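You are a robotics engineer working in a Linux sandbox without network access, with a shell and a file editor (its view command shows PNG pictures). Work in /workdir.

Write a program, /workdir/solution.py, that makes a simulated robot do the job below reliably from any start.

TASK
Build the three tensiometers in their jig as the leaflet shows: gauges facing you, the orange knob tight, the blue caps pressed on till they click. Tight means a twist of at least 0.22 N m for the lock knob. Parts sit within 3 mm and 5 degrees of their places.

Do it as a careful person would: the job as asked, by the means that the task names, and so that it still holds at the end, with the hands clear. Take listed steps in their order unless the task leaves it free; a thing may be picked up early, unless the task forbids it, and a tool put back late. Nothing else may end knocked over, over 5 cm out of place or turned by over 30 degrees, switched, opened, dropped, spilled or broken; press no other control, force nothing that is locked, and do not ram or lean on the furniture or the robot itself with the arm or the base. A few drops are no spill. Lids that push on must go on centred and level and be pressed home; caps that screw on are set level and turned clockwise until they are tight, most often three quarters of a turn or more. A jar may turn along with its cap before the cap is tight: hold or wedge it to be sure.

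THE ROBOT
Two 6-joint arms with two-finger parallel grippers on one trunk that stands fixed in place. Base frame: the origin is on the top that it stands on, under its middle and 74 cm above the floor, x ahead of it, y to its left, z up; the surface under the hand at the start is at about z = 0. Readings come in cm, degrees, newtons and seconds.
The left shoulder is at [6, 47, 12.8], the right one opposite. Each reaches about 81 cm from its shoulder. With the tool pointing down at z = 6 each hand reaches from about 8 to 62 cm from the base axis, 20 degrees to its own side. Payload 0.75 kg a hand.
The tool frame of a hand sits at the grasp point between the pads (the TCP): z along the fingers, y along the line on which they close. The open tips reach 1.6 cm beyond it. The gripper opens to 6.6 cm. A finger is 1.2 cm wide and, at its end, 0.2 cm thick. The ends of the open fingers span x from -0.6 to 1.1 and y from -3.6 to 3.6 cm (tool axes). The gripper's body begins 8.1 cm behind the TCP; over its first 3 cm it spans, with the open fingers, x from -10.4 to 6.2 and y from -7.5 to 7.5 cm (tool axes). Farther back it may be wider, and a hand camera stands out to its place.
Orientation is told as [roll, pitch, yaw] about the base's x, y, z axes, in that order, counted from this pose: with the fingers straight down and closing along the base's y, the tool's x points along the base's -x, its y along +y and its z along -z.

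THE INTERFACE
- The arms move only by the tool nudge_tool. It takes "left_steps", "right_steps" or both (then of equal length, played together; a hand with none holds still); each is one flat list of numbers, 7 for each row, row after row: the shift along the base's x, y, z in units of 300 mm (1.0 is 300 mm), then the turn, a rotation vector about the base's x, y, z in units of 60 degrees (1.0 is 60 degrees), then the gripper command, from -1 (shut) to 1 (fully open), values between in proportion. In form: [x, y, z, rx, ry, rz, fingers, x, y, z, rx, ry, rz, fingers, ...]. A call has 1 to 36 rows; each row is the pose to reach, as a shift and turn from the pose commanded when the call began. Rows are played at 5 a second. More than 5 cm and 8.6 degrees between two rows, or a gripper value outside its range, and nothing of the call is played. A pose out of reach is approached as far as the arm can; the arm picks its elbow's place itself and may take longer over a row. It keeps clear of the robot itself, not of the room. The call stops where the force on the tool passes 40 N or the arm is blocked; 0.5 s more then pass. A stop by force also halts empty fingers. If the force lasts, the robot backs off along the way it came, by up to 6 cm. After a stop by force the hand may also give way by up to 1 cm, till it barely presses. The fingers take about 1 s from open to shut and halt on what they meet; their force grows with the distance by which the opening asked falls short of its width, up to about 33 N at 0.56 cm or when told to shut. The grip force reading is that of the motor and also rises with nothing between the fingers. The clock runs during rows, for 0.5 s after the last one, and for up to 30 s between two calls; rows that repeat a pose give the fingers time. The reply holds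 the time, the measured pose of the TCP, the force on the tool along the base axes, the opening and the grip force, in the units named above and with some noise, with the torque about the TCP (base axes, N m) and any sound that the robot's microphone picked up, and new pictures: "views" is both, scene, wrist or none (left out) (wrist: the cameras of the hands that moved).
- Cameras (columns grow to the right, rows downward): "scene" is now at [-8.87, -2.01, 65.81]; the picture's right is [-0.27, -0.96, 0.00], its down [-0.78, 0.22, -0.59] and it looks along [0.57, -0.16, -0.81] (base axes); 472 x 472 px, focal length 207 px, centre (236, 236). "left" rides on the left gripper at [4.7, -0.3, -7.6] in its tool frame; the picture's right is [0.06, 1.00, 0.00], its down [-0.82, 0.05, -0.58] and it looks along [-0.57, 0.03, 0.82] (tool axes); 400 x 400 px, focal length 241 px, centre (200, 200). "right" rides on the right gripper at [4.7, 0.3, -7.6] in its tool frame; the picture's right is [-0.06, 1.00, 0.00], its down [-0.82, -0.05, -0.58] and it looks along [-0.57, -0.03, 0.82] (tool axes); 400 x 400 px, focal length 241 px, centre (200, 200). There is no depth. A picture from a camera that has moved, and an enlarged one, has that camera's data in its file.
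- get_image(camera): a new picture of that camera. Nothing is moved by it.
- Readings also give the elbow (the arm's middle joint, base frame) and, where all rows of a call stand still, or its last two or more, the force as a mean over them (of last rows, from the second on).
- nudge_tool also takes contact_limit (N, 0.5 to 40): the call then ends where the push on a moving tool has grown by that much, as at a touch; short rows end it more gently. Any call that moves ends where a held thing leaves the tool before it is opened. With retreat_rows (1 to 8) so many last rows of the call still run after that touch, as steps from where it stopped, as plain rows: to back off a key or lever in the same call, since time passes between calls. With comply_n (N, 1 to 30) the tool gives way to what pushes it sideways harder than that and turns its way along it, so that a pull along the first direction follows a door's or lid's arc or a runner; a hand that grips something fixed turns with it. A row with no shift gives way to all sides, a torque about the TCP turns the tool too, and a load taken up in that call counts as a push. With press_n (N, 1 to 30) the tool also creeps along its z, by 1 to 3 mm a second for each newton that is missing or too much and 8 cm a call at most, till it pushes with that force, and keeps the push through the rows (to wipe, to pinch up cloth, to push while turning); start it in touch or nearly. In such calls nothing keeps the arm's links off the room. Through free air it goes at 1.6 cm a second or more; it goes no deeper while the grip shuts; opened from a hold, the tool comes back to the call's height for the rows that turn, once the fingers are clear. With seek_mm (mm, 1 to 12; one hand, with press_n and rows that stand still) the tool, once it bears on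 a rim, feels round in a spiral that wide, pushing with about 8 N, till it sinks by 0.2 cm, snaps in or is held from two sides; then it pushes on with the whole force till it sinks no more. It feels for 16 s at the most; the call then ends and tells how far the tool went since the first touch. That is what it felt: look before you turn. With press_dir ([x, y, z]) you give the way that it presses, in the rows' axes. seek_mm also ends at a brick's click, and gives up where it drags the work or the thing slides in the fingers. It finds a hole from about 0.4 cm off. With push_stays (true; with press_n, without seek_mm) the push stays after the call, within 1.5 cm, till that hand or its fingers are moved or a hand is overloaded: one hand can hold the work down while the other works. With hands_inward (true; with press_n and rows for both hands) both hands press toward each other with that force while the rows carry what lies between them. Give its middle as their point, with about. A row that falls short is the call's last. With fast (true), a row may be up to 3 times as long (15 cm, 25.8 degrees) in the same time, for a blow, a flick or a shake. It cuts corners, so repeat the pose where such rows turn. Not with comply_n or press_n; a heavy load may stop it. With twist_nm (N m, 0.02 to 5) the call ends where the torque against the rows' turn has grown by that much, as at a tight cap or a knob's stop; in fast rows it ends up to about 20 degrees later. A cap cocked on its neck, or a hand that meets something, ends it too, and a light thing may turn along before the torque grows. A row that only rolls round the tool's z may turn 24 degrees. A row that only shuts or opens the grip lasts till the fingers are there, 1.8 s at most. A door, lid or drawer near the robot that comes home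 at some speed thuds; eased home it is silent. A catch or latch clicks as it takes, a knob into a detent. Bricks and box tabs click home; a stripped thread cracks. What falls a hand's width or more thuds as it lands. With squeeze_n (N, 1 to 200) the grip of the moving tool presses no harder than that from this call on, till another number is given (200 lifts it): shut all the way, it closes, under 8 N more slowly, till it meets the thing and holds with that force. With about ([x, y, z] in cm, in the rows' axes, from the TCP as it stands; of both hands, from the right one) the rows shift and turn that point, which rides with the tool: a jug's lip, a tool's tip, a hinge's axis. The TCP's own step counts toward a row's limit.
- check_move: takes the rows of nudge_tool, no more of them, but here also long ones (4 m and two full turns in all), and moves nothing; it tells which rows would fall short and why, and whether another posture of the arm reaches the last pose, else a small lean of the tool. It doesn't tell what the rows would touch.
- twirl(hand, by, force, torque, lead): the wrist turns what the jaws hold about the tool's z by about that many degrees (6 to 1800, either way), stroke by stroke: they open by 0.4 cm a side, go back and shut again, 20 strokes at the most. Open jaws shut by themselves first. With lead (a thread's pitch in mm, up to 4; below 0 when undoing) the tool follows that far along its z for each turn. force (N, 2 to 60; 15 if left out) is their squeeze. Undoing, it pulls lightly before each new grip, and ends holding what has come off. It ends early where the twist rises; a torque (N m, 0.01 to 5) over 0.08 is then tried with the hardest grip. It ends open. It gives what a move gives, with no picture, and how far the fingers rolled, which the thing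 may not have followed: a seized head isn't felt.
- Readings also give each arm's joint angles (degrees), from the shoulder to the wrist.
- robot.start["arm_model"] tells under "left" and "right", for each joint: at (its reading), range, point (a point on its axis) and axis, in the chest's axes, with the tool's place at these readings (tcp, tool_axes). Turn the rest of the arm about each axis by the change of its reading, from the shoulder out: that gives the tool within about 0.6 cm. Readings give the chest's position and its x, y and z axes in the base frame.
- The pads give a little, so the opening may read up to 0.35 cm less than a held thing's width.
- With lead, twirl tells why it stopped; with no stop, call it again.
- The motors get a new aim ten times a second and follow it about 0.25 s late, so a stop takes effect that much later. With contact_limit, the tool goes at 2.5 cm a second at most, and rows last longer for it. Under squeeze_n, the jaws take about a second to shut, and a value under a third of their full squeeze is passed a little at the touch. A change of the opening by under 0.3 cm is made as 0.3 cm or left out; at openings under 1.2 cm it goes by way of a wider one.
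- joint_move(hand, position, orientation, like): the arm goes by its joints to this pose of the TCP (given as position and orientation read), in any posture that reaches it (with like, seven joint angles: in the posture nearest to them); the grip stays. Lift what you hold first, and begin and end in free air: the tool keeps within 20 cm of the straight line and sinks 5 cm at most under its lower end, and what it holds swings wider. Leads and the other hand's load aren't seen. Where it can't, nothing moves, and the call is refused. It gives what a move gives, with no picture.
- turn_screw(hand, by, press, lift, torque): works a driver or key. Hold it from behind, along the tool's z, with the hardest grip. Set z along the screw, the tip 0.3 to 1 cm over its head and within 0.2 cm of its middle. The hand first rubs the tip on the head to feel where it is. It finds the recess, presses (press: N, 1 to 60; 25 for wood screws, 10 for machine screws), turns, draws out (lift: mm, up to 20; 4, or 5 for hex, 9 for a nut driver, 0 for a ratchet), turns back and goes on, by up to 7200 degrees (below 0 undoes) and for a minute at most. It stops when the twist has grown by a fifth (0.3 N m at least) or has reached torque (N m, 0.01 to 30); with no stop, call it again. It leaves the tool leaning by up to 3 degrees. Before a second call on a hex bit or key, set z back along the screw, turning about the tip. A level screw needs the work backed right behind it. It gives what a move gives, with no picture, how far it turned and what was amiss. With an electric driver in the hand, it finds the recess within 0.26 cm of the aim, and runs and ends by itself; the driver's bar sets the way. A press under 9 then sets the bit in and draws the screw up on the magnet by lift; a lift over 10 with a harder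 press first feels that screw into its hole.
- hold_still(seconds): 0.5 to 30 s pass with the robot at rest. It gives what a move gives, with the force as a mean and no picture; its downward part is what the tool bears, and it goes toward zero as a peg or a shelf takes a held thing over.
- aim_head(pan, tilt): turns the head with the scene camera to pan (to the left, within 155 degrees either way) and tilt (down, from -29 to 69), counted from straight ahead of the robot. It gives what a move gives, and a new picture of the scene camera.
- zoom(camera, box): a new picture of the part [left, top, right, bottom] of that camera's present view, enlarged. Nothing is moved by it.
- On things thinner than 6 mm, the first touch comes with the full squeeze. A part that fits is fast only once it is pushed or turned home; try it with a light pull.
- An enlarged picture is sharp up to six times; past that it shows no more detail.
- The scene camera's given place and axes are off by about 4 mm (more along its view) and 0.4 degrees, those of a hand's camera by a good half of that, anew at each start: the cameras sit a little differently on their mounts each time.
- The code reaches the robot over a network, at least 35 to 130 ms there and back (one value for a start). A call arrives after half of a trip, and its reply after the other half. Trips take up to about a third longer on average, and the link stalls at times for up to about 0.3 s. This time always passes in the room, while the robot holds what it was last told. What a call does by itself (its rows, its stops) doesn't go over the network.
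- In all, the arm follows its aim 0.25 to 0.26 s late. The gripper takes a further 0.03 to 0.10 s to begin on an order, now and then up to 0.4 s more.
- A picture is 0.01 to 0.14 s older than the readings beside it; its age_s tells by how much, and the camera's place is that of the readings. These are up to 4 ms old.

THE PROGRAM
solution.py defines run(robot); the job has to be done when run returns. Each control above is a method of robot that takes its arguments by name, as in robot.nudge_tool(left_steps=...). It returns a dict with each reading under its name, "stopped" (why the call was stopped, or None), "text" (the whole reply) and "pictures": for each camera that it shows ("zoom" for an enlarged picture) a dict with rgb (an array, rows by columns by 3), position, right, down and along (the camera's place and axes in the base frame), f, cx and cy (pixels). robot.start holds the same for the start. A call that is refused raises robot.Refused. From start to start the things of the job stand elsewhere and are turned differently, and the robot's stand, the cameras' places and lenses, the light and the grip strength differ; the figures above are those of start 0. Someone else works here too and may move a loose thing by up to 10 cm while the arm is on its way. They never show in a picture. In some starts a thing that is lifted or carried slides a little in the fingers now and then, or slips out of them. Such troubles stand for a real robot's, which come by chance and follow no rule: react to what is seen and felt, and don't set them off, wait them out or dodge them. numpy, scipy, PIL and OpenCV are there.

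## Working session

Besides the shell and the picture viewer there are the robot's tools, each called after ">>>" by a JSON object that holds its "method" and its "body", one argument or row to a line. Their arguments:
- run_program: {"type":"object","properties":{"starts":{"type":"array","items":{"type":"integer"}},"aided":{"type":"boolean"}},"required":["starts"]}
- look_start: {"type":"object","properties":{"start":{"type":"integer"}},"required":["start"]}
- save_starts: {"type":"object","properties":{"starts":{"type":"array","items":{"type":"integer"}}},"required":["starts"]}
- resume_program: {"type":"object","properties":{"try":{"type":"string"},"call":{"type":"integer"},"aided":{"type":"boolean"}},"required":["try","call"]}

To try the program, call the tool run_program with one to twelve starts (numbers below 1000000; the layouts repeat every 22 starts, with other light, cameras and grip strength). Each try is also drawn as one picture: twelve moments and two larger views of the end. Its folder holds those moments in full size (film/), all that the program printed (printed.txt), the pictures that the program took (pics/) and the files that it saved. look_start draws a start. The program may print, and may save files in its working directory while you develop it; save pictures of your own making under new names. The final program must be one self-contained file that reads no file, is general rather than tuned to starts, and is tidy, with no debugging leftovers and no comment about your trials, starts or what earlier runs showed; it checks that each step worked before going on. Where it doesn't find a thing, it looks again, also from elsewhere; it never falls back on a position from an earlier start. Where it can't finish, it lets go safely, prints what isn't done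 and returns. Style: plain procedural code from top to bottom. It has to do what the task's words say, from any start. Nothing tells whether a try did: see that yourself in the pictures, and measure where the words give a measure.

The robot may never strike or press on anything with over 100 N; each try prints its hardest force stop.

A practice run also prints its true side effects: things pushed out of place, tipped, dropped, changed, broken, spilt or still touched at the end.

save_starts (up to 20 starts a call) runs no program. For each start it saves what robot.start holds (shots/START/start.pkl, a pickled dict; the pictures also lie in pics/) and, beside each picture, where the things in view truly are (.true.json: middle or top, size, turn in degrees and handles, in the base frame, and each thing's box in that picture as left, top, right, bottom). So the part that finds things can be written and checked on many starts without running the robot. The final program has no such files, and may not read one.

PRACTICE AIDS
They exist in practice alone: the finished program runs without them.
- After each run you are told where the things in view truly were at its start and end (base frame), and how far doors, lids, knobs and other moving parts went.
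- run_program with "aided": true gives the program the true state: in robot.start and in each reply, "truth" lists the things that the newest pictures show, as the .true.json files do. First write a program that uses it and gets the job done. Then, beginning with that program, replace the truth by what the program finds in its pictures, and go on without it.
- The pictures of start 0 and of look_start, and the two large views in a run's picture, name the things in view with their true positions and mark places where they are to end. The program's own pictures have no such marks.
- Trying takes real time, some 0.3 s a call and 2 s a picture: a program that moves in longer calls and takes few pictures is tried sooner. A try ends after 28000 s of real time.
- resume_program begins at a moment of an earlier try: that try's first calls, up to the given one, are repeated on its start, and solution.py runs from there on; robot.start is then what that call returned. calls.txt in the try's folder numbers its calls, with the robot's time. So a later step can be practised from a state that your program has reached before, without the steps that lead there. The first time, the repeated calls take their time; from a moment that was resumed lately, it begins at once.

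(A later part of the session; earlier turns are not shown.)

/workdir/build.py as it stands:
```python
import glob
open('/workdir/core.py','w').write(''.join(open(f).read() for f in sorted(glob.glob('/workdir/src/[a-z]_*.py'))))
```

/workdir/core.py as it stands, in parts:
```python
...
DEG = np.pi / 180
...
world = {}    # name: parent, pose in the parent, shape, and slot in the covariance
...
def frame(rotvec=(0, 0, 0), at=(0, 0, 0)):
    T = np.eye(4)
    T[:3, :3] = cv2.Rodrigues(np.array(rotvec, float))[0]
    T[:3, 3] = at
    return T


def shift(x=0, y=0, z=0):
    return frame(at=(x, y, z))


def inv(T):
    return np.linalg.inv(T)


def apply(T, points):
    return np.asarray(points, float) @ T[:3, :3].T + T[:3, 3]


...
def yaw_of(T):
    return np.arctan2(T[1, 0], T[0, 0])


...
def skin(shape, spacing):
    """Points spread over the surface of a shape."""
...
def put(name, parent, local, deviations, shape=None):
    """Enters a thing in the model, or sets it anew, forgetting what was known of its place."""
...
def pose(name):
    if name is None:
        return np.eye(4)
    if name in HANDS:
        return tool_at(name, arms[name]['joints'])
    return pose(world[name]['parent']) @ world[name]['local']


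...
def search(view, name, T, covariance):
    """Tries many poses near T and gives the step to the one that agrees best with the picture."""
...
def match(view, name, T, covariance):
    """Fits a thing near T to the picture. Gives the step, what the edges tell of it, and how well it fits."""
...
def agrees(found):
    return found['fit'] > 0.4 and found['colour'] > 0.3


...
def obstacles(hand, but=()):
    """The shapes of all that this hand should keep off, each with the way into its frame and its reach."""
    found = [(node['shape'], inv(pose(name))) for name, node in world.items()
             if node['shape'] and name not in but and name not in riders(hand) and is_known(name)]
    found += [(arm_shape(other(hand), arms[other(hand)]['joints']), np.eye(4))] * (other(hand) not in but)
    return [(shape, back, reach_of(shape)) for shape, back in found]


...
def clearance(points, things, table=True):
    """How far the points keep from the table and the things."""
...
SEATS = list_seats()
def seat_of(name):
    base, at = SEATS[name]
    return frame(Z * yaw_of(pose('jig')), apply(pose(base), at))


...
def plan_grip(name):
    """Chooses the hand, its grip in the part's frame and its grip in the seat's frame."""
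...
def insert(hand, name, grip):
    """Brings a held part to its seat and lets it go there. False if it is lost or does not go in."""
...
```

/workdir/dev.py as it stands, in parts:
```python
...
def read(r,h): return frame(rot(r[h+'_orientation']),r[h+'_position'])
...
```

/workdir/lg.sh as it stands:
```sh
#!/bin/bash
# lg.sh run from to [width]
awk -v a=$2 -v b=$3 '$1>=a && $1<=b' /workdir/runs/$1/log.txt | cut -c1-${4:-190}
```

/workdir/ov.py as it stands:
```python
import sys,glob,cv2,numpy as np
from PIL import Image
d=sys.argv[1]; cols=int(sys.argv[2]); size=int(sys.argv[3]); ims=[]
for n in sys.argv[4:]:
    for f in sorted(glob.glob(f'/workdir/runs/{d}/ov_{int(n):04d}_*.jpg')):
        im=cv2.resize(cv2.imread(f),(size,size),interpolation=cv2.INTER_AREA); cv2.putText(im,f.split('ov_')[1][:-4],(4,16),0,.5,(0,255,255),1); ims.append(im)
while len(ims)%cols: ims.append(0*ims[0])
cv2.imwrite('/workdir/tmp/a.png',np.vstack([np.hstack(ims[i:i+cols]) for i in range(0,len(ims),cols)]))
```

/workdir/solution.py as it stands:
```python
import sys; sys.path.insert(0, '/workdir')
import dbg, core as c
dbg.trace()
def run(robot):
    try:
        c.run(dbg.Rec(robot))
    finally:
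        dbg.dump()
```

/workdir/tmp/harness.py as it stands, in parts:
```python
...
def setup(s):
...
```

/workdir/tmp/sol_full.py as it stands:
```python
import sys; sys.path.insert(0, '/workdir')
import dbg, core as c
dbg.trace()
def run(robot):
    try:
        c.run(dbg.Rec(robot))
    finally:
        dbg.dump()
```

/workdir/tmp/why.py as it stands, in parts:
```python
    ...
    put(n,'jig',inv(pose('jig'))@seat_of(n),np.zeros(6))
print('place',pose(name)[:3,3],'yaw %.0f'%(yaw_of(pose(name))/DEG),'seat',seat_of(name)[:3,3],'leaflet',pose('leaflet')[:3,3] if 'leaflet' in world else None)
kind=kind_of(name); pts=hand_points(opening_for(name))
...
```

>>> {"method": "run_program", "body": {
  "starts": [9,10,11,12,13,15,18,21]
}}

```text
start 9: the program ran to its end; ended at 1099 s after 646 calls; force stops 0; side effects: none; picture: runs/024_start9/film.png
truly, at the start (base frame, cm): porous tip middle [25.8, 17.9, 4.9], turned 176.0 degrees; tensiometer shaft middle [33.8, 11.1, 5.4], turned 176.0 degrees; gauge head middle [35.5, -47.1, 4.4], turned -83.0 degrees; porous tip middle [25.4, 11.7, 4.9], turned 176.0 degrees; tensiometer shaft middle [33.4, 4.9, 6.4], turned 176.0 degrees; gauge head middle [34.7, -53.6, 4.4], turned -106.0 degrees; porous tip middle [25.0, 5.5, 4.9], turned 176.0 degrees; tensiometer shaft middle [34.2, 17.3, 7.4], turned 176.0 degrees; gauge head middle [33.9, -60.9, 4.4], turned -91.0 degrees; steady bar middle [19.7, -22.7, 0.6], turned -89.0 degrees; filler cap middle [8.3, -35.1, 0.9], turned -151.0 degrees; filler cap middle [12.8, -36.5, 0.9], turned 171.0 degrees; filler cap middle [18.2, -57.1, 0.9], turned 176.0 degrees; lock knob middle [18.8, -63.8, 1.1], turned -177.0 degrees; gauge board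 middle [34.5, -53.8, 1.5], turned -97.0 degrees; leaflet middle [61.2, -56.0, 13.3], turned -86.0 degrees
truly, at the end (base frame, cm): porous tip middle [30.5, -14.5, 4.9], turned -120.0 degrees; tensiometer shaft middle [30.5, -14.5, 10.4], turned 90.0 degrees; gauge head middle [29.3, -14.5, 15.2], turned -89.0 degrees; porous tip middle [30.5, -22.0, 4.9], turned 119.0 degrees; tensiometer shaft middle [30.4, -22.0, 11.4], turned 165.0 degrees; gauge head middle [29.3, -21.9, 17.2], turned -90.0 degrees; porous tip middle [30.5, -29.5, 4.9], turned 105.0 degrees; tensiometer shaft middle [30.4, -29.5, 12.4], turned -105.0 degrees; gauge head middle [29.3, -29.4, 19.2], turned -90.0 degrees; steady bar middle [30.6, -21.9, 11.1], turned -90.0 degrees; filler cap middle [30.1, -21.9, 19.9], turned 153.0 degrees; filler cap middle [30.1, -29.4, 21.9], turned 106.0 degrees; filler cap middle [30.1, -14.5, 18.0], turned -125.0 degrees; lock knob middle [30.5, -35.5, 12.7], turned -83.0 degrees; gauge board middle [34.2, -53.6, 1.5], turned -97.0 degrees; leaflet middle [61.2, -56.0, 13.3], turned -86.0 degrees
The three tensiometers are built.

start 10: the program ran to its end; ended at 1164 s after 691 calls; force stops 0; side effects: none; picture: runs/024_start10/film.png
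truly, at the start (base frame, cm): porous tip middle [30.1, 30.5, 4.9], turned 153.0 degrees; tensiometer shaft middle [34.7, 21.2, 5.4], turned 153.0 degrees; gauge head middle [28.9, -30.0, 4.4], turned -53.0 degrees; porous tip middle [27.2, 25.0, 4.9], turned 153.0 degrees; tensiometer shaft middle [31.9, 15.6, 6.4], turned 153.0 degrees; gauge head middle [31.4, -36.1, 4.4], turned -76.0 degrees; porous tip middle [24.4, 19.5, 4.9], turned 153.0 degrees; tensiometer shaft middle [37.5, 26.7, 7.4], turned 153.0 degrees; gauge head middle [34.2, -42.8, 4.4], turned -61.0 degrees; steady bar middle [12.6, -6.0, 0.6], turned -85.0 degrees; filler cap middle [19.5, -25.0, 0.9], turned 174.0 degrees; filler cap middle [15.1, -25.1, 0.9], turned 168.0 degrees; filler cap middle [19.8, -31.6, 0.9], turned -176.0 degrees; lock knob middle [7.7, -33.1, 1.1], turned -171.0 degrees; shaft board middle [31.0, 23.1, 1.8], turned -117.0 degrees; gauge board middle [31.3, -36.3, 1.5], turned -67.0 degrees
truly, at the end (base frame, cm): porous tip middle [25.5, 0.5, 4.9], turned 105.0 degrees; tensiometer shaft middle [25.4, 0.5, 10.4], turned 105.0 degrees; gauge head middle [24.3, 0.6, 15.2], turned -90.0 degrees; porous tip middle [25.5, -7.0, 4.9], turned 89.0 degrees; tensiometer shaft middle [25.4, -7.0, 11.4], turned 104.0 degrees; gauge head middle [24.2, -6.9, 17.2], turned -91.0 degrees; porous tip middle [25.5, -14.5, 4.9], turned -164.0 degrees; tensiometer shaft middle [25.4, -14.6, 12.4], turned 76.0 degrees; gauge head middle [24.2, -14.6, 19.2], turned -90.0 degrees; steady bar middle [25.5, -7.0, 11.1], turned -90.0 degrees; filler cap middle [25.1, 0.6, 17.9], turned 127.0 degrees; filler cap middle [25.0, -14.6, 21.9], turned 72.0 degrees; filler cap middle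 [25.1, -6.9, 19.9], turned 169.0 degrees; lock knob middle [25.5, -20.5, 12.7], turned 177.0 degrees; gauge board middle [31.1, -36.3, 1.5], turned -67.0 degrees; leaflet middle [54.7, -43.9, 13.3], turned -90.0 degrees
The three tensiometers are built.

start 11: the program ran to its end; ended at 1155 s after 656 calls; force stops 0; side effects: none; picture: runs/024_start11/film.png
truly, at the start (base frame, cm): porous tip middle [25.4, 25.3, 4.9], turned -160.0 degrees; tensiometer shaft middle [35.4, 22.3, 5.4], turned -160.0 degrees; gauge head middle [35.8, -33.3, 4.4], turned -75.0 degrees; porous tip middle [27.5, 19.5, 4.9], turned -160.0 degrees; tensiometer shaft middle [37.6, 16.5, 6.4], turned -160.0 degrees; gauge head middle [35.9, -39.9, 4.4], turned -98.0 degrees; porous tip middle [29.7, 13.6, 4.9], turned -160.0 degrees; tensiometer shaft middle [33.3, 28.2, 7.4], turned -160.0 degrees; gauge head middle [36.0, -47.1, 4.4], turned -83.0 degrees; steady bar middle [17.6, -8.1, 0.6], turned -81.0 degrees; filler cap middle [15.7, -32.0, 0.9], turned 163.0 degrees; filler cap middle [28.2, -39.9, 0.9], turned -175.0 degrees; filler cap middle [23.3, -32.2, 0.9], turned 165.0 degrees; lock knob middle [22.2, -53.4, 1.1], turned -176.0 degrees; shaft board middle [31.5, 20.9, 1.8], turned -70.0 degrees; gauge board middle [35.7, -40.0, 1.5], turned -89.0 degrees
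truly, at the end (base frame, cm): porous tip middle [30.5, -4.5, 4.9], turned -180.0 degrees; tensiometer shaft middle [30.5, -4.5, 10.4], turned 120.0 degrees; gauge head middle [29.3, -4.5, 15.2], turned -90.0 degrees; porous tip middle [30.5, -12.0, 4.9], turned 74.0 degrees; tensiometer shaft middle [30.5, -12.0, 11.4], turned 148.0 degrees; gauge head middle [29.3, -11.9, 17.2], turned -91.0 degrees; porous tip middle [30.5, -19.5, 4.9], turned 61.0 degrees; tensiometer shaft middle [30.4, -19.5, 12.4], turned -76.0 degrees; gauge head middle [29.3, -19.5, 19.2], turned -90.0 degrees; steady bar middle [30.6, -11.9, 11.1], turned -90.0 degrees; filler cap middle [30.1, -11.9, 19.9], turned 126.0 degrees; filler cap middle [30.1, -19.5, 21.9], turned -176.0 degrees; filler cap middle [30.2, -4.5, 17.9], turned -148.0 degrees; lock knob middle [30.5, -25.5, 12.7], turned -120.0 degrees; gauge board middle [35.5, -40.1, 1.5], turned -89.0 degrees; leaflet middle [56.4, -42.7, 13.3], turned -98.0 degrees
The three tensiometers are built.

start 12: the program ran to its end; ended at 1141 s after 661 calls; force stops 0; side effects: none; picture: runs/024_start12/film.png
truly, at the start (base frame, cm): porous tip middle [24.4, 23.3, 4.9], turned 154.0 degrees; tensiometer shaft middle [29.2, 14.1, 5.4], turned 154.0 degrees; gauge head middle [31.0, -44.3, 4.4], turned -56.0 degrees; porous tip middle [21.6, 17.8, 4.9], turned 154.0 degrees; tensiometer shaft middle [26.4, 8.5, 6.4], turned 154.0 degrees; gauge head middle [33.2, -50.6, 4.4], turned -79.0 degrees; porous tip middle [18.9, 12.2, 4.9], turned 154.0 degrees; tensiometer shaft middle [31.9, 19.6, 7.4], turned 154.0 degrees; gauge head middle [35.7, -57.4, 4.4], turned -64.0 degrees; steady bar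 middle [18.7, -18.2, 0.6], turned -80.0 degrees; filler cap middle [30.7, -36.3, 0.9], turned -159.0 degrees; filler cap middle [20.5, -38.2, 0.9], turned 161.0 degrees; filler cap middle [15.4, -37.6, 0.9], turned 144.0 degrees; lock knob middle [14.8, -56.5, 1.1], turned 169.0 degrees; shaft board middle [25.4, 15.9, 1.8], turned -116.0 degrees; gauge board middle [33.1, -50.8, 1.5], turned -70.0 degrees
truly, at the end (base frame, cm): porous tip middle [30.5, -9.5, 4.9], turned 150.0 degrees; tensiometer shaft middle [30.4, -9.6, 10.4], turned 122.0 degrees; gauge head middle [29.3, -9.6, 15.2], turned -89.0 degrees; porous tip middle [30.5, -17.0, 4.9], turned 180.0 degrees; tensiometer shaft middle [30.4, -17.1, 11.4], turned 121.0 degrees; gauge head middle [29.3, -17.1, 17.2], turned -89.0 degrees; porous tip middle [30.5, -24.5, 4.9], turned 29.0 degrees; tensiometer shaft middle [30.4, -24.5, 12.4], turned -136.0 degrees; gauge head middle [29.2, -24.5, 19.2], turned -91.0 degrees; steady bar middle [30.6, -17.1, 11.1], turned -90.0 degrees; filler cap middle [30.1, -17.1, 19.9], turned 180.0 degrees; filler cap middle [30.1, -9.6, 17.9], turned -163.0 degrees; filler cap middle [30.0, -24.6, 22.0], turned 100.0 degrees; lock knob middle [30.5, -30.5, 12.7], turned -72.0 degrees; gauge board middle [32.8, -50.7, 1.5], turned -69.0 degrees; leaflet middle [59.2, -42.1, 13.3], turned -79.0 degrees
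The three tensiometers are built.

start 13: the program ran to its end; ended at 1038 s after 597 calls; force stops 0; side effects: none; picture: runs/024_start13/film.png
truly, at the start (base frame, cm): porous tip middle [20.7, 10.0, 4.9], turned 176.0 degrees; tensiometer shaft middle [28.6, 3.2, 5.4], turned 176.0 degrees; gauge head middle [43.3, -52.9, 4.4], turned -78.0 degrees; porous tip middle [20.3, 3.8, 4.9], turned 176.0 degrees; tensiometer shaft middle [28.2, -2.9, 6.4], turned 176.0 degrees; gauge head middle [43.0, -59.5, 4.4], turned -101.0 degrees; porous tip middle [19.8, -2.4, 4.9], turned 176.0 degrees; tensiometer shaft middle [29.1, 9.4, 7.4], turned 176.0 degrees; gauge head middle [42.8, -66.8, 4.4], turned -86.0 degrees; steady bar middle [21.2, -25.9, 0.6], turned -109.0 degrees; filler cap middle [31.5, -45.8, 0.9], turned 158.0 degrees; filler cap middle [24.3, -52.4, 0.9], turned 169.0 degrees; filler cap middle [17.7, -54.0, 0.9], turned -154.0 degrees; lock knob middle [32.7, -56.4, 1.1], turned -143.0 degrees
truly, at the end (base frame, cm): porous tip middle [35.5, -19.5, 4.9], turned 165.0 degrees; tensiometer shaft middle [35.5, -19.5, 10.4], turned 136.0 degrees; gauge head middle [34.3, -19.6, 15.2], turned -89.0 degrees; porous tip middle [35.5, -27.0, 4.9], turned 120.0 degrees; tensiometer shaft middle [35.4, -27.0, 11.4], turned 104.0 degrees; gauge head middle [34.3, -27.0, 17.2], turned -90.0 degrees; porous tip middle [35.5, -34.5, 4.9], turned 75.0 degrees; tensiometer shaft middle [35.4, -34.5, 12.4], turned 121.0 degrees; gauge head middle [34.2, -34.5, 19.2], turned -89.0 degrees; steady bar middle [35.6, -27.1, 11.1], turned -90.0 degrees; filler cap middle [35.0, -19.5, 18.0], turned 84.0 degrees; filler cap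 middle [35.1, -34.5, 21.9], turned 180.0 degrees; filler cap middle [35.1, -27.0, 19.9], turned -126.0 degrees; lock knob middle [35.5, -40.5, 12.7], turned -102.0 degrees; gauge board middle [42.7, -59.6, 1.5], turned -92.0 degrees; leaflet middle [65.8, -58.9, 13.3], turned -84.0 degrees
The three tensiometers are built.

start 15: the program ran to its end; ended at 1102 s after 664 calls; force stops 0; side effects: none; picture: runs/024_start15/film.png
truly, at the start (base frame, cm): porous tip middle [32.9, 28.4, 4.9], turned 153.0 degrees; tensiometer shaft middle [37.6, 19.0, 5.4], turned 153.0 degrees; gauge head middle [41.0, -29.6, 4.4], turned -80.0 degrees; porous tip middle [30.1, 22.9, 4.9], turned 153.0 degrees; tensiometer shaft middle [34.7, 13.5, 6.4], turned 153.0 degrees; gauge head middle [40.5, -36.2, 4.4], turned -103.0 degrees; porous tip middle [27.3, 17.4, 4.9], turned 153.0 degrees; tensiometer shaft middle [40.4, 24.6, 7.4], turned 153.0 degrees; gauge head middle [40.0, -43.4, 4.4], turned -88.0 degrees; steady bar middle [15.4, -14.0, 0.6], turned -111.0 degrees; filler cap middle [17.3, -33.4, 0.9], turned 160.0 degrees; filler cap middle [21.7, -38.4, 0.9], turned -180.0 degrees; filler cap middle [10.0, -33.5, 0.9], turned 148.0 degrees; lock knob middle [28.6, -41.6, 1.1], turned -166.0 degrees; shaft board middle [33.8, 21.0, 1.8], turned -117.0 degrees; gauge board middle [40.3, -36.3, 1.5], turned -94.0 degrees
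truly, at the end (base frame, cm): porous tip middle [30.5, -4.5, 4.9], turned 104.0 degrees; tensiometer shaft middle [30.4, -4.5, 10.4], turned 135.0 degrees; gauge head middle [29.2, -4.5, 15.2], turned -90.0 degrees; porous tip middle [30.5, -12.0, 4.9], turned 166.0 degrees; tensiometer shaft middle [30.4, -12.0, 11.4], turned -180.0 degrees; gauge head middle [29.2, -12.1, 17.2], turned -90.0 degrees; porous tip middle [30.5, -19.5, 4.9], turned -106.0 degrees; tensiometer shaft middle [30.4, -19.6, 12.4], turned 0.0 degrees; gauge head middle [29.2, -19.6, 19.2], turned -90.0 degrees; steady bar middle [30.5, -11.9, 11.1], turned -90.0 degrees; filler cap middle [30.0, -4.5, 18.0], turned 112.0 degrees; filler cap middle [30.0, -12.1, 20.0], turned 164.0 degrees; filler cap middle [30.0, -19.6, 22.0], turned 80.0 degrees; lock knob middle [30.5, -25.5, 12.7], turned -136.0 degrees; gauge board middle [40.1, -36.4, 1.5], turned -94.0 degrees; leaflet middle [60.6, -43.4, 13.3], turned -95.0 degrees
The three tensiometers are built.

start 18: the program ran to its end; ended at 1163 s after 706 calls; force stops 0; side effects: none; picture: runs/024_start18/film.png
truly, at the start (base frame, cm): porous tip middle [18.5, 30.1, 4.9], turned -165.0 degrees; tensiometer shaft middle [28.2, 26.4, 5.4], turned -165.0 degrees; gauge head middle [31.6, -31.4, 4.4], turned -59.0 degrees; porous tip middle [20.1, 24.1, 4.9], turned -165.0 degrees; tensiometer shaft middle [29.9, 20.4, 6.4], turned -165.0 degrees; gauge head middle [33.5, -37.7, 4.4], turned -82.0 degrees; porous tip middle [21.8, 18.1, 4.9], turned -165.0 degrees; tensiometer shaft middle [26.6, 32.3, 7.4], turned -165.0 degrees; gauge head middle [35.5, -44.7, 4.4], turned -67.0 degrees; steady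 bar middle [14.0, -5.6, 0.6], turned -83.0 degrees; filler cap middle [14.7, -27.5, 0.9], turned -164.0 degrees; filler cap middle [15.4, -32.6, 0.9], turned 174.0 degrees; filler cap middle [3.0, -30.9, 0.9], turned 162.0 degrees; lock knob middle [22.0, -32.8, 1.1], turned -152.0 degrees; shaft board middle [24.2, 25.2, 1.8], turned -75.0 degrees; gauge board middle [33.3, -37.9, 1.5], turned -73.0 degrees
truly, at the end (base frame, cm): porous tip middle [25.5, 0.5, 4.9], turned 180.0 degrees; tensiometer shaft middle [25.5, 0.5, 10.4], turned 179.0 degrees; gauge head middle [24.3, 0.5, 15.2], turned -90.0 degrees; porous tip middle [25.5, -7.0, 4.9], turned -180.0 degrees; tensiometer shaft middle [25.4, -6.9, 11.4], turned -165.0 degrees; gauge head middle [24.3, -6.9, 17.2], turned -90.0 degrees; porous tip middle [25.5, -14.5, 4.9], turned -166.0 degrees; tensiometer shaft middle [25.4, -14.5, 12.4], turned 180.0 degrees; gauge head middle [24.2, -14.4, 19.2], turned -91.0 degrees; steady bar middle [25.6, -6.9, 11.1], turned -90.0 degrees; filler cap middle [25.1, -6.9, 19.9], turned 160.0 degrees; filler cap middle [25.0, 0.5, 18.0], turned 65.0 degrees; filler cap middle [25.0, -14.5, 22.0], turned 10.0 degrees; lock knob middle [25.5, -20.5, 12.7], turned -164.0 degrees; gauge board middle [33.0, -38.0, 1.5], turned -73.0 degrees; leaflet middle [54.5, -42.7, 13.3], turned -90.0 degrees
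The three tensiometers are built.

start 21: the program ran to its end; ended at 1143 s after 671 calls; force stops 0; side effects: none; picture: runs/024_start21/film.png
truly, at the start (base frame, cm): porous tip middle [21.5, 35.4, 4.9], turned 165.0 degrees; tensiometer shaft middle [28.0, 27.2, 5.4], turned 165.0 degrees; gauge head middle [37.4, -27.8, 4.4], turned -83.0 degrees; porous tip middle [19.9, 29.4, 4.9], turned 165.0 degrees; tensiometer shaft middle [26.5, 21.2, 6.4], turned 165.0 degrees; gauge head middle [36.5, -34.4, 4.4], turned -106.0 degrees; porous tip middle [18.4, 23.4, 4.9], turned 165.0 degrees; tensiometer shaft middle [29.6, 33.2, 7.4], turned 165.0 degrees; gauge head middle [35.6, -41.6, 4.4], turned -91.0 degrees; steady bar middle [15.4, -4.1, 0.6], turned -93.0 degrees; filler cap middle [24.2, -22.0, 0.9], turned -165.0 degrees; filler cap middle [22.8, -16.6, 0.9], turned 179.0 degrees; filler cap middle [12.8, -31.2, 0.9], turned 154.0 degrees; lock knob middle [24.4, -38.0, 1.1], turned -160.0 degrees; shaft board middle [24.0, 28.3, 1.8], turned -105.0 degrees; gauge board middle [36.3, -34.5, 1.5], turned -97.0 degrees
truly, at the end (base frame, cm): porous tip middle [30.5, 5.4, 4.9], turned 108.0 degrees; tensiometer shaft middle [30.3, 5.3, 10.4], turned 100.0 degrees; gauge head middle [29.1, 5.3, 15.2], turned -90.0 degrees; porous tip middle [30.5, -2.0, 4.9], turned 135.0 degrees; tensiometer shaft middle [30.3, -2.0, 11.4], turned 166.0 degrees; gauge head middle [29.1, -2.1, 17.2], turned -89.0 degrees; porous tip middle [30.5, -9.5, 4.9], turned -150.0 degrees; tensiometer shaft middle [30.3, -9.5, 12.4], turned 120.0 degrees; gauge head middle [29.1, -9.5, 19.2], turned -89.0 degrees; steady bar middle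 [30.4, -2.1, 11.1], turned -90.0 degrees; filler cap middle [29.9, 5.2, 17.9], turned -104.0 degrees; filler cap middle [29.9, -2.1, 19.9], turned -107.0 degrees; filler cap middle [29.9, -9.5, 21.9], turned 131.0 degrees; lock knob middle [30.5, -15.5, 12.7], turned -164.0 degrees; gauge board middle [36.2, -34.5, 1.5], turned -97.0 degrees; leaflet middle [54.6, -40.0, 13.3], turned -88.0 degrees
The three tensiometers are built.
```

```bash
cd /workdir; cp core.py tmp/core_024.py; for s in 9 10 11 12 13 15 18 21; do echo "== $s"; grep -E "LOCATE|False|FAILED| NO |PLAN.*none|STOPPED" runs/024_start$s/log.txt | grep -v "torque grew" | cut -c1-170 | head -12; done; grep -h "heard" runs/024_*/log.txt | cut -d' ' -f2- | sort | uniq -c
```

```text
== 9
206 look right bar NO 0.10,0.59 d1.05 
206 TAKE ['right', 'bar'] False
210 LOCATE ['bar'] True
== 10
14 look right jig + 0.82,1.00 d0.20 | shaft board + 0.94,1.00 d0.05 | red shaft NO 0.82,0.09 d0.04 | yellow shaft + 0.87,0.98 d0.02 | green shaft + 0.89,0.77 d0.02 | bar 
23 look left jig + 0.83,0.99 d1.03 | gauge board NO 0.96,0.12 d0.02 | bar + 0.94,0.90 d0.02 | knob + 0.56,0.87 d0.03 | cap 2 + 0.88,0.98 d0.02 
274 look right knob NO 0.00,0.00 d0.00 
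274 TAKE ['right', 'knob'] False
278 LOCATE ['knob'] True
306 look right jig + 0.66,1.00 d0.13 | knob NO 0.39,0.73 d0.04 
307 LINE_UP ['right', 'knob'] False
341 look right jig + 0.91,0.94 d0.06 | knob NO 0.37,0.87 d0.02 
== 11
== 12
98 look scene jig + 0.79,0.97 d0.04 | tip 1 NO 0.79,0.00 d0.02 
== 13
247 look right jig + 0.71,1.00 d0.12 | knob NO 0.39,0.94 d0.13 
248 LINE_UP ['right', 'knob'] False
250 look right jig + 0.67,1.00 d0.07 | knob NO 0.37,1.00 d0.32 
251 LINE_UP ['right', 'knob'] False
== 15
442 look right gauge board + 0.93,0.87 d0.22 | head 0 + 0.45,0.87 d0.02 | head 1 NO 0.34,0.74 d0.11 
477 look right gauge board + 0.97,0.96 d0.14 | head 1 + 0.54,0.88 d0.12 | head 2 NO 0.35,0.87 d0.11 
== 18
577   move r FAILED miss [0.09 0.05 0.47] 0.5deg push None F [1.3, -0.1, 2.8]  gap 4.17
577 TAKE ['right', 'cap 0'] False
581 LOCATE ['cap 0'] True
== 21
67 look scene jig + 0.78,0.99 d0.01 | tip 0 NO 0.85,0.00 d0.03 
441 look scene jig + 0.73,0.96 d0.03 | red shaft + 0.82,0.89 d0.03 | head 0 NO 0.63,0.00 d0.03 
603 look right cap 2 NO 0.00,0.00 d0.00 
603 TAKE ['right', 'cap 2'] False
607 LOCATE ['cap 2'] True
     24   text: heard: snap
```

```bash
cd /workdir && cat > tmp/slides.py <<'E'
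import re,sys,glob
for f in sorted(sum([glob.glob('/workdir/runs/%s/log.txt'%a) for a in sys.argv[1:]],[])):
    L=open(f).read().split('\n'); out=[]; held=None
    for l in L:
        m=re.match(r"(\d+) TAKE \['(\w+)', '([\w ]+)'\] True",l)
        if m: held=m.group(3); continue
        if held and ' look ' in l:
            m=re.search(re.escape(held)+r' (\S+) [\d.]+,[\d.]+ d([\d.]+)',l)
            if m: out.append('%s %s'%(held[:3]+held[-1]*held[-1].isdigit(),m.group(2)))
            held=None
    print(f.split('/')[-2],' '.join(out))
E
python3 tmp/slides.py '020_*' '024_*'; ./lg.sh 024_start18 572 600 | grep -v "  move\b.*None" | head -30
```

```text
020_start1 tip0 0.07 tip1 0.04 tip2 0.20 red 0.05 yel 0.17
020_start2 tip0 0.08 tip1 0.21 tip2 0.27 red 0.08 yel 0.23
020_start3 tip0 0.11 tip1 0.16 tip2 0.20 red 0.14 yel 0.12 gre 0.17 bar 0.05 kno 0.07
020_start4 tip0 0.07 tip1 0.11 tip2 0.10 red 0.05 yel 0.06 gre 0.06 bar 0.12 kno 0.21 hea0 0.06 hea1 0.14 hea2 0.10
020_start5 tip0 0.18 tip1 0.14 tip2 0.18 red 0.15 yel 0.24
020_start6 tip0 0.08 tip1 0.07 tip2 0.30 red 0.09 yel 0.09 gre 0.11 bar 0.12 kno 0.10
020_start7 tip0 0.11 tip1 0.14 tip2 0.15 red 0.08 yel 0.06 gre 0.22 bar 0.07 kno 0.22 hea0 0.07 hea1 0.08 hea2 0.06 cap0 0.07 cap1 0.12 cap2 0.08
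020_start8 tip0 0.16 tip1 0.17 tip2 0.17 red 0.13 yel 0.15 gre 0.20 bar 0.13
024_start10 tip0 0.06 tip1 0.06 tip2 0.11 red 0.02 yel 0.07 gre 0.05 bar 0.13 kno 0.12 hea0 0.19 hea1 0.07 hea2 0.10 cap0 0.18 cap1 0.11 cap2 0.18
024_start11 tip0 0.09 tip1 0.08 tip2 0.23 red 0.04 yel 0.03 gre 0.23 bar 0.13 kno 0.10 hea0 0.04 hea1 0.07 hea2 0.10 cap0 0.08 cap1 0.07 cap2 0.04
024_start12 tip0 0.13 tip1 0.18 tip2 0.15 red 0.09 yel 0.15 gre 0.19 bar 0.18 kno 0.14 hea0 0.10 hea1 0.07 hea2 0.13 cap0 0.07 cap1 0.13 cap2 0.12
024_start13 tip0 0.20 tip1 0.20 tip2 0.16 red 0.15 yel 0.13 gre 0.17 bar 0.33 kno 0.13 hea0 0.03 hea1 0.06 hea2 0.17 cap0 0.17 cap1 0.17 cap2 0.04
024_start15 tip0 0.07 tip1 0.19 tip2 0.11 red 0.06 yel 0.18 gre 0.27 bar 0.10 kno 0.06 hea0 0.27 hea1 0.23 hea2 0.21 cap0 0.03 cap1 0.08 cap2 0.16
024_start18 tip0 0.17 tip1 0.08 tip2 0.11 red 0.13 yel 0.11 gre 0.19 bar 0.15 kno 0.18 hea0 0.22 hea1 0.07 hea2 0.14 cap0 0.19 cap1 0.07 cap2 0.28
024_start21 tip0 0.03 tip1 0.03 tip2 0.17 red 0.06 yel 0.05 gre 0.17 bar 0.07 kno 0.18 hea0 0.04 hea0 0.03 hea1 0.03 hea2 0.07 cap0 0.06 cap1 0.07 cap2 0.07 hea0 0.10
024_start9 tip0 0.11 tip1 0.11 tip2 0.11 red 0.07 yel 0.05 gre 0.10 bar 0.10 kno 0.12 hea0 0.08 hea1 0.09 hea2 0.14 cap0 0.06 cap1 0.14 cap2 0.09
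572 fingers right 4.20 4.17 0.10
573 travel right True t 990.80 q [ 73. -12. 139. -16.  56. 114.] miss [0.31 0.2  0.1 ]
574 look right cap 0 + 0.73,0.97 d0.14 
576 look right cap 0 + 0.76,0.97 d0.03 
577   text: right hand out of reach, approached as far as the arm can: row 3 (row 3: the arm would meet the robot's body; short by 0.4 cm and 0.0 degrees)
577 TAKE ['right', 'cap 0'] False
578 travel right True t 998.10 q [  0. -19.  96.   1.  92.   1.] miss [-0.06  0.11 -0.46]
581 LOCATE ['cap 0'] True
582   text: every row is in reach
583   text: every row is in reach
584   text: right hand would fall short: row 3 (row 3: the arm would meet the robot's body; short by 0.5 cm and 0.0 degrees; no clear posture reaches the last pose from here; it does with th
585   text: every row is in reach
586   text: every row is in reach
587   text: every row is in reach
587 PLAN cap 0 right (head 153 lean 15 z 2.2) (head 45 lean 15 z 19.2)
588 fingers right 4.20 4.17 0.10
589 travel right True t 1009.40 q [  40.  -10.  139.   18.   57. -121.] miss [ 0.04 -0.09 -0.29]
590 look right cap 0 + 0.69,0.97 d0.06 
592 look right cap 0 + 0.75,0.97 d0.03 
594 fingers right 0 2.30 32.40
595   move r  miss [-0.04 -0.14 -0.01] 0.1deg push 0.00 F [-1.1, 0.4, -4.3] h -14.52 gap 2.30
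595 TAKE ['right', 'cap 0'] True
596 travel right True t 1022.70 q [71. 31. 51. -5. 82. 27.] miss [-0.61 -0.23  0.83]
597 look right jig + 0.76,1.00 d0.05 | head 0 + 0.73,0.93 d0.06 | cap 0 + 0.73,1.00 d0.19 
598 look scene jig + 0.77,0.95 d0.01 | head 0 + 0.84,0.96 d0.06 | cap 0 ? 
600 look right jig + 0.74,1.00 d0.04 | head 0 + 0.79,0.96 d0.03 | cap 0 + 0.75,1.00 d0.01 
```

```bash
cd /workdir && python3 ov.py 024_start13 4 470 247 250 253 256 && python3 - <<'E'
import cv2,numpy as np,subprocess
a=cv2.imread('/workdir/tmp/a.png')
subprocess.run('cd /workdir; python3 ov.py 024_start15 4 470 442 443 477 478',shell=True)
b=cv2.imread('/workdir/tmp/a.png')
subprocess.run('cd /workdir; python3 ov.py 024_start21 4 470 67 441 603; ',shell=True)
c=cv2.imread('/workdir/tmp/a.png')
cv2.imwrite('/workdir/tmp/a.png',np.vstack([a[:470],b[:470],c[:470]]))
E
```

```text
(no output)
```

View /workdir/tmp/a.png

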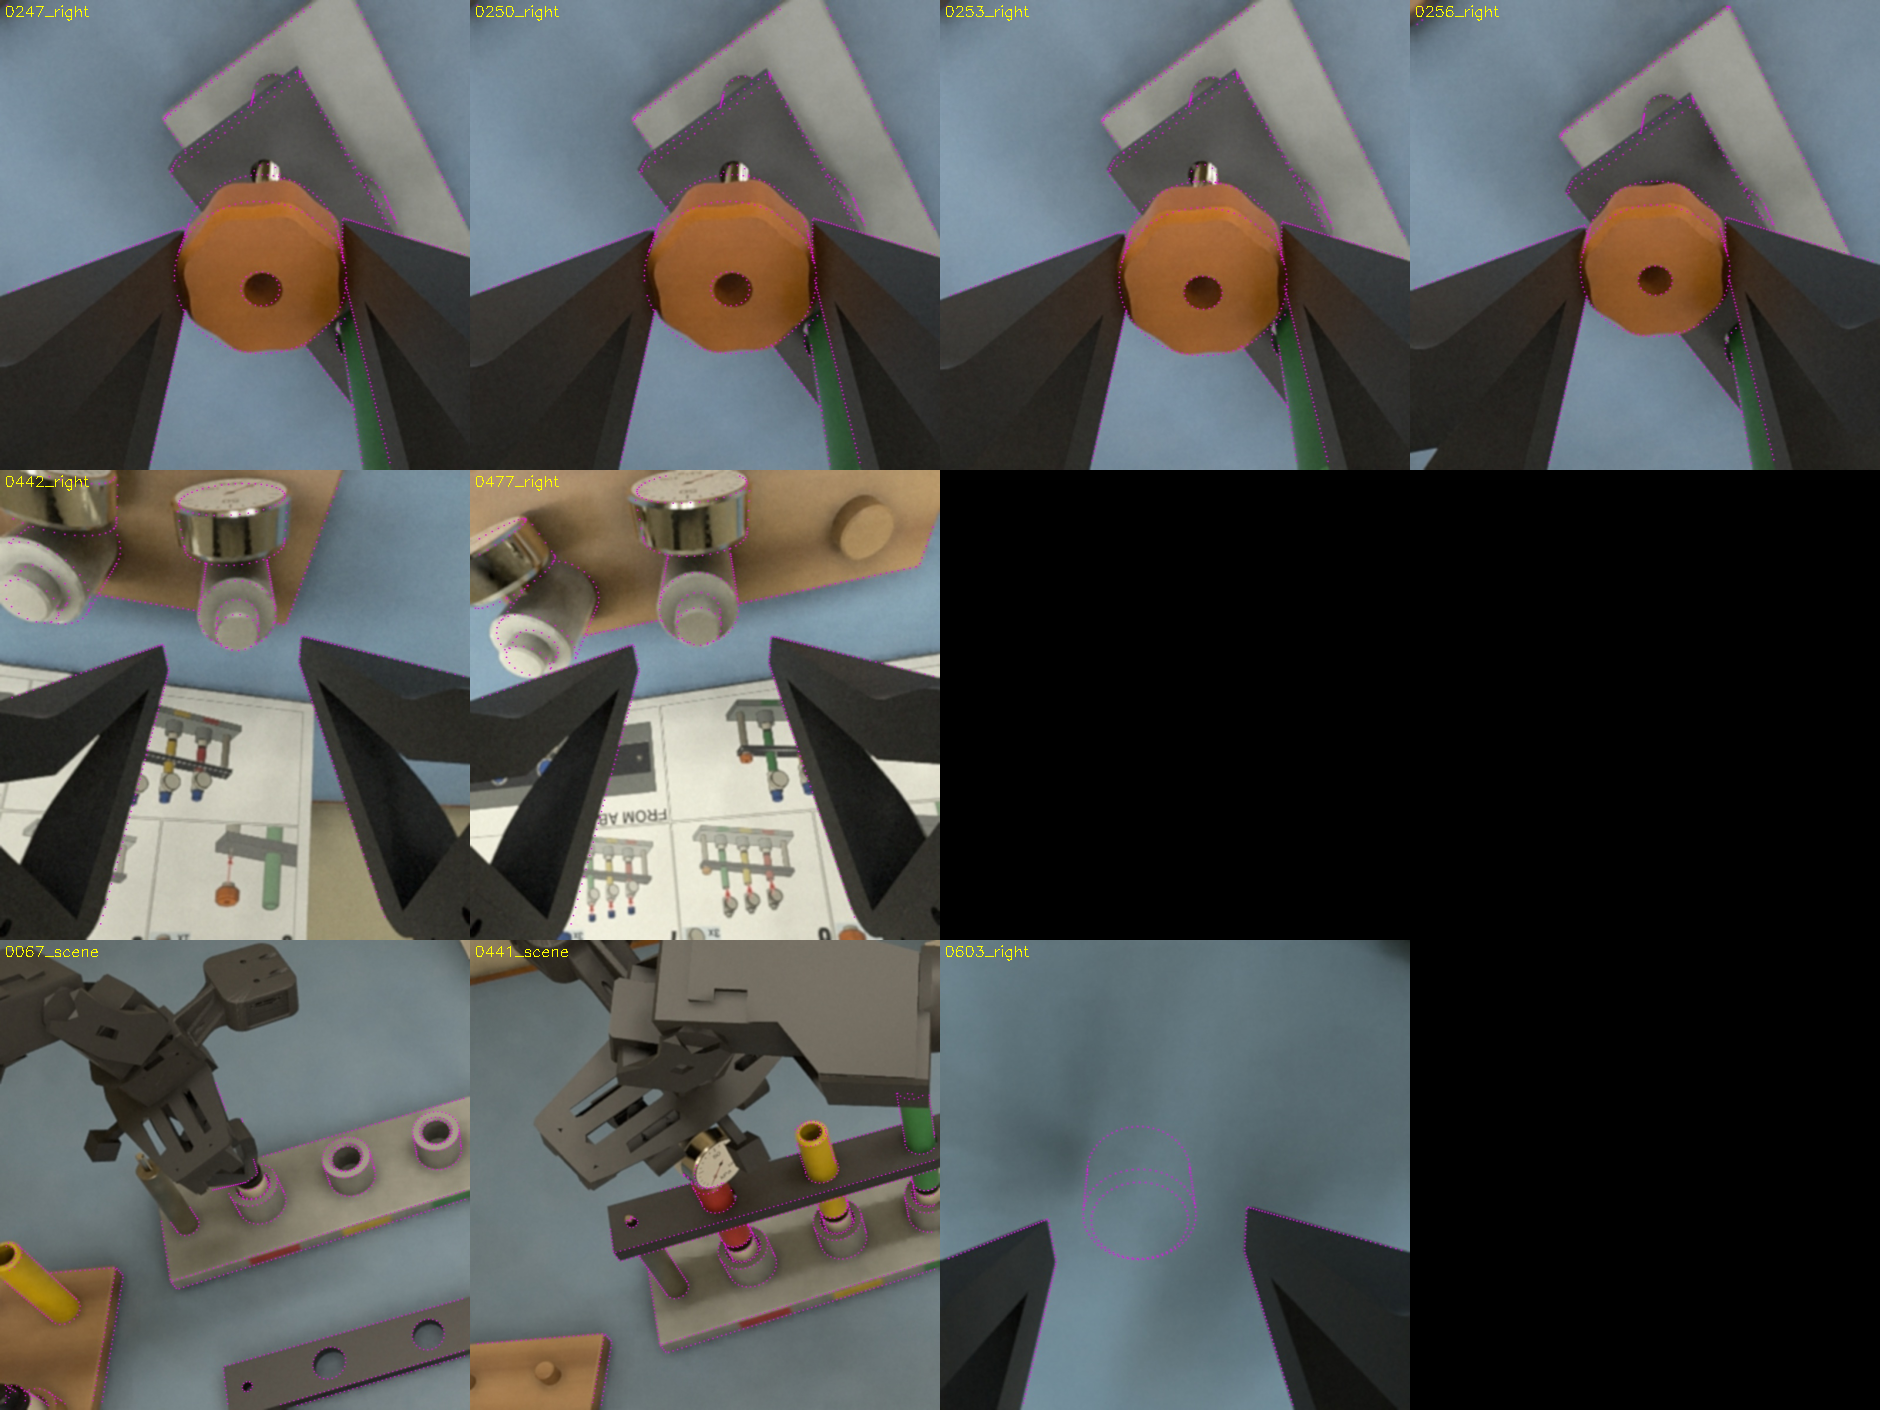

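```bash
cd /workdir && export OMP_NUM_THREADS=1; ./lg.sh 024_start9 200 222 | grep -E "PLAN|FIND|travel|look"|cut -c1-150; ./lg.sh 024_start10 272 292 | grep -E "PLAN|FIND|travel|look"|cut -c1-150; cat > tmp/moved.py <<'E'
import sys; sys.path.insert(0,'/workdir/tmp')
from harness import *
rng=np.random.default_rng(int(sys.argv[1])); bad=collections=None; tot={}
for s in range(int(sys.argv[1])%2,22,2):
    setup(s)
    for name in SEATS:
        if name in ('bar','knob','cap 0'):
            T0=pose(name); k=0
            while k<(5 if name=='bar' else 3):
                a=rng.uniform(0,2*np.pi); T=shift(*rng.uniform(5,10)*np.array([np.cos(a),np.sin(a)]))@T0@frame(Z*rng.uniform(-25,25)*DEG)
                P=apply(T,skin(world[name]['shape'],1.0))
                if P[:,0].min()<-3 or P[:,1].min()<-72 or clearance(P,obstacles('left',[name,'right']),False)<1.0: continue
                k+=1; world[name]['local']=T
                plan=plan_grip(name); t=tot.setdefault(name,[0,0]); t[0]+=1
                if not plan: t[1]+=1; print(s,name,T[:2,3],'yaw %.0f'%(yaw_of(T)/DEG),'jig',pose('jig')[:2,3],flush=True)
        put(name,'jig',inv(pose('jig'))@seat_of(name),np.zeros(6))
print(tot)
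E
(python3 tmp/moved.py 1 > tmp/h1.txt 2>&1 &) ; python3 tmp/moved.py 0; sleep 15; cat tmp/h1.txt
```

```text
202 look right jig ? | green shaft + 0.91,1.00 d0.09 
203 look scene jig + 0.83,0.97 d0.01 | green shaft + 0.90,1.00 d0.05 
203 PLAN bar right (head 91 lean 0 z 2.0) (head 90 lean 0 z 12.5)
205 travel right True t 340.70 q [ 60.   9. 118.   1.  55. -31.] miss [-0.16  0.25 -0.16]
206 look right bar NO 0.10,0.59 d1.05 
207 travel right True t 346.90 q [ -1. -19.  96.   1.  95.  -0.] miss [-0.12  0.03 -0.2 ]
210 FIND ['bar'] True
210 PLAN bar right (head 90 lean 0 z 2.2) (head 90 lean 0 z 12.5)
212 travel right True t 357.50 q [ 52.   0. 127.  -3.  52. -35.] miss [0.01 0.18 0.02]
213 look right bar + 0.97,0.80 d0.10 
215 look right bar + 0.97,0.74 d0.03 
220 travel right True t 368.70 q [ 46.   8.  82.  -1.  89. -44.] miss [-0.27 -0.2  -0.15]
221 look right jig + 0.90,0.78 d0.05 | bar + 0.95,0.72 d0.10 
222 look scene jig + 0.80,0.96 d0.03 | green shaft + 0.96,1.00 d0.06 | red shaft + 0.89,0.96 d0.05 | yellow shaft + 0.87,0.89 d0.00 | bar + 0.92,0.90 
273 travel right True t 414.40 q [ 72.  -8. 136.   5.  66.  20.] miss [ 0.05  0.16 -0.05]
274 look right knob NO 0.00,0.00 d0.00 
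275 travel right True t 418.60 q [  1. -19.  96.  -2.  94.  -1.] miss [-0.25  0.02  0.02]
278 FIND ['knob'] True
284 PLAN knob right (head 60 lean 0 z 2.4) (head 61 lean 0 z 14.1)
286 travel right True t 427.60 q [ 59. -10. 136.  -2.  55.  -3.] miss [ 0.18  0.17 -0.01]
287 look right knob + 0.48,1.00 d0.16 
289 look right knob + 0.54,0.92 d0.02 
2 bar [11.9  -6.92] yaw -6 jig [ 30.5  -12.07]
6 bar [10.1   0.26] yaw 10 jig [30.5  -2.12]
6 bar [ 8.4  -0.53] yaw 1 jig [30.5  -2.12]
6 bar [9.1  2.79] yaw -25 jig [30.5  -2.12]
10 bar [  8.45 -13.76] yaw -15 jig [25.5  -6.87]
10 bar [ 6.38 -5.05] yaw -12 jig [25.5  -6.87]
10 bar [ 7.25 -0.22] yaw 8 jig [25.5  -6.87]
10 bar [ 7.93 -9.7 ] yaw -14 jig [25.5  -6.87]
10 knob [ -1.37 -33.44] yaw -14 jig [25.5  -6.87]
12 bar [ 10.41 -14.17] yaw -11 jig [ 30.5 -16.7]
16 bar [12.22 -7.12] yaw -22 jig [ 30.5  -12.12]
18 bar [10.93 -1.58] yaw 28 jig [25.5  -7.54]
18 bar [11.03  3.83] yaw 0 jig [25.5  -7.54]
18 bar [ 9.79 -1.24] yaw 2 jig [25.5  -7.54]
18 bar [10.35  1.35] yaw 15 jig [25.5  -7.54]
{'bar': [55, 14], 'knob': [33, 1], 'cap 0': [33, 0]}
1 bar [  6.57 -13.92] yaw -5 jig [ 30.5  -11.91]
3 bar [ 11.61 -10.17] yaw -6 jig [ 30.5  -11.74]
3 bar [ 10.35 -15.16] yaw -17 jig [ 30.5  -11.74]
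3 bar [  7.48 -15.94] yaw -9 jig [ 30.5  -11.74]
5 bar [  6.85 -11.2 ] yaw -25 jig [ 30.5  -11.58]
5 bar [  9.59 -17.17] yaw -7 jig [ 30.5  -11.58]
5 bar [10.97 -4.91] yaw -38 jig [ 30.5  -11.58]
5 bar [10.22 -9.35] yaw -15 jig [ 30.5  -11.58]
11 bar [12.91 -2.28] yaw 0 jig [ 30.5  -12.08]
11 bar [ 10.13 -12.54] yaw 1 jig [ 30.5  -12.08]
15 bar [  7.92 -11.19] yaw -1 jig [ 30.5  -11.27]
17 bar [10.73 -5.18] yaw -16 jig [ 30.5  -11.93]
17 bar [10.05 -5.51] yaw -14 jig [ 30.5  -11.93]
17 bar [13.74 -5.  ] yaw -14 jig [ 30.5  -11.93]
19 bar [10.21 -3.02] yaw 31 jig [25.5  -7.18]
19 bar [10.22  0.22] yaw 12 jig [25.5  -7.18]
19 bar [ 9.17 -1.79] yaw 6 jig [25.5  -7.18]
19 bar [ 7.67 -7.1 ] yaw -16 jig [25.5  -7.18]
21 bar [11.26 -7.2 ] yaw -7 jig [30.5  -1.22]
21 bar [  8.   -10.18] yaw 1 jig [30.5  -1.22]
21 bar [10.77  4.42] yaw -12 jig [30.5  -1.22]
{'bar': [55, 21], 'knob': [33, 0], 'cap 0': [33, 0]}
```

```bash
cd /workdir && sed -i "s/return found\['fit'\] > 0.4 and found\['colour'\] > 0.3/return found['fit'] > 0.28 and found['colour'] > 0.3/" src/d_see.py && python3 build.py && cp core.py solution.py
```

```text
(no output)
```

>>> {"method": "run_program", "body": {
  "starts": [22]
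}}

```text
start 22: the program ran to its end; ended at 1078 s after 628 calls; force stops 0; side effects: none; picture: runs/025_start22/film.png
truly, at the start (base frame, cm): porous tip middle [26.5, 24.9, 4.9], turned 153.0 degrees; tensiometer shaft middle [31.2, 15.6, 5.4], turned 153.0 degrees; gauge head middle [40.6, -36.9, 4.4], turned -96.0 degrees; porous tip middle [23.7, 19.4, 4.9], turned 153.0 degrees; tensiometer shaft middle [28.4, 10.0, 6.4], turned 153.0 degrees; gauge head middle [38.3, -43.1, 4.4], turned -119.0 degrees; porous tip middle [20.9, 13.8, 4.9], turned 153.0 degrees; tensiometer shaft middle [34.0, 21.1, 7.4], turned 153.0 degrees; gauge head middle [35.9, -49.9, 4.4], turned -104.0 degrees; steady bar middle [15.5, -15.7, 0.6], turned -93.0 degrees; filler cap middle [20.2, -33.6, 0.9], turned -180.0 degrees; filler cap middle [24.8, -36.2, 0.9], turned -167.0 degrees; filler cap middle [24.2, -44.7, 0.9], turned -178.0 degrees; lock knob middle [22.4, -54.6, 1.1], turned 167.0 degrees; shaft board middle [27.4, 17.5, 1.8], turned -117.0 degrees; gauge board middle [38.1, -43.2, 1.5], turned -110.0 degrees
truly, at the end (base frame, cm): porous tip middle [30.5, -4.5, 4.9], turned 120.0 degrees; tensiometer shaft middle [30.4, -4.5, 10.4], turned 120.0 degrees; gauge head middle [29.2, -4.5, 15.2], turned -90.0 degrees; porous tip middle [30.5, -12.0, 4.9], turned 164.0 degrees; tensiometer shaft middle [30.4, -12.0, 11.4], turned 149.0 degrees; gauge head middle [29.2, -12.0, 17.2], turned -90.0 degrees; porous tip middle [30.5, -19.5, 4.9], turned 59.0 degrees; tensiometer shaft middle [30.4, -19.5, 12.4], turned 30.0 degrees; gauge head middle [29.2, -19.5, 19.2], turned -90.0 degrees; steady bar middle [30.5, -12.0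, 11.1], turned -90.0 degrees; filler cap middle [30.1, -4.6, 17.9], turned -148.0 degrees; filler cap middle [30.0, -12.0, 19.9], turned 176.0 degrees; filler cap middle [30.1, -19.5, 21.9], turned -161.0 degrees; lock knob middle [30.5, -25.5, 12.7], turned -135.0 degrees; gauge board middle [37.8, -43.2, 1.5], turned -110.0 degrees; leaflet middle [58.3, -48.1, 13.3], turned -92.0 degrees
The three tensiometers are built.
```

```bash
cd /workdir && cp core.py tmp/core_025.py && cp tmp/sol_full.py solution.py
```

```text
(no output)
```

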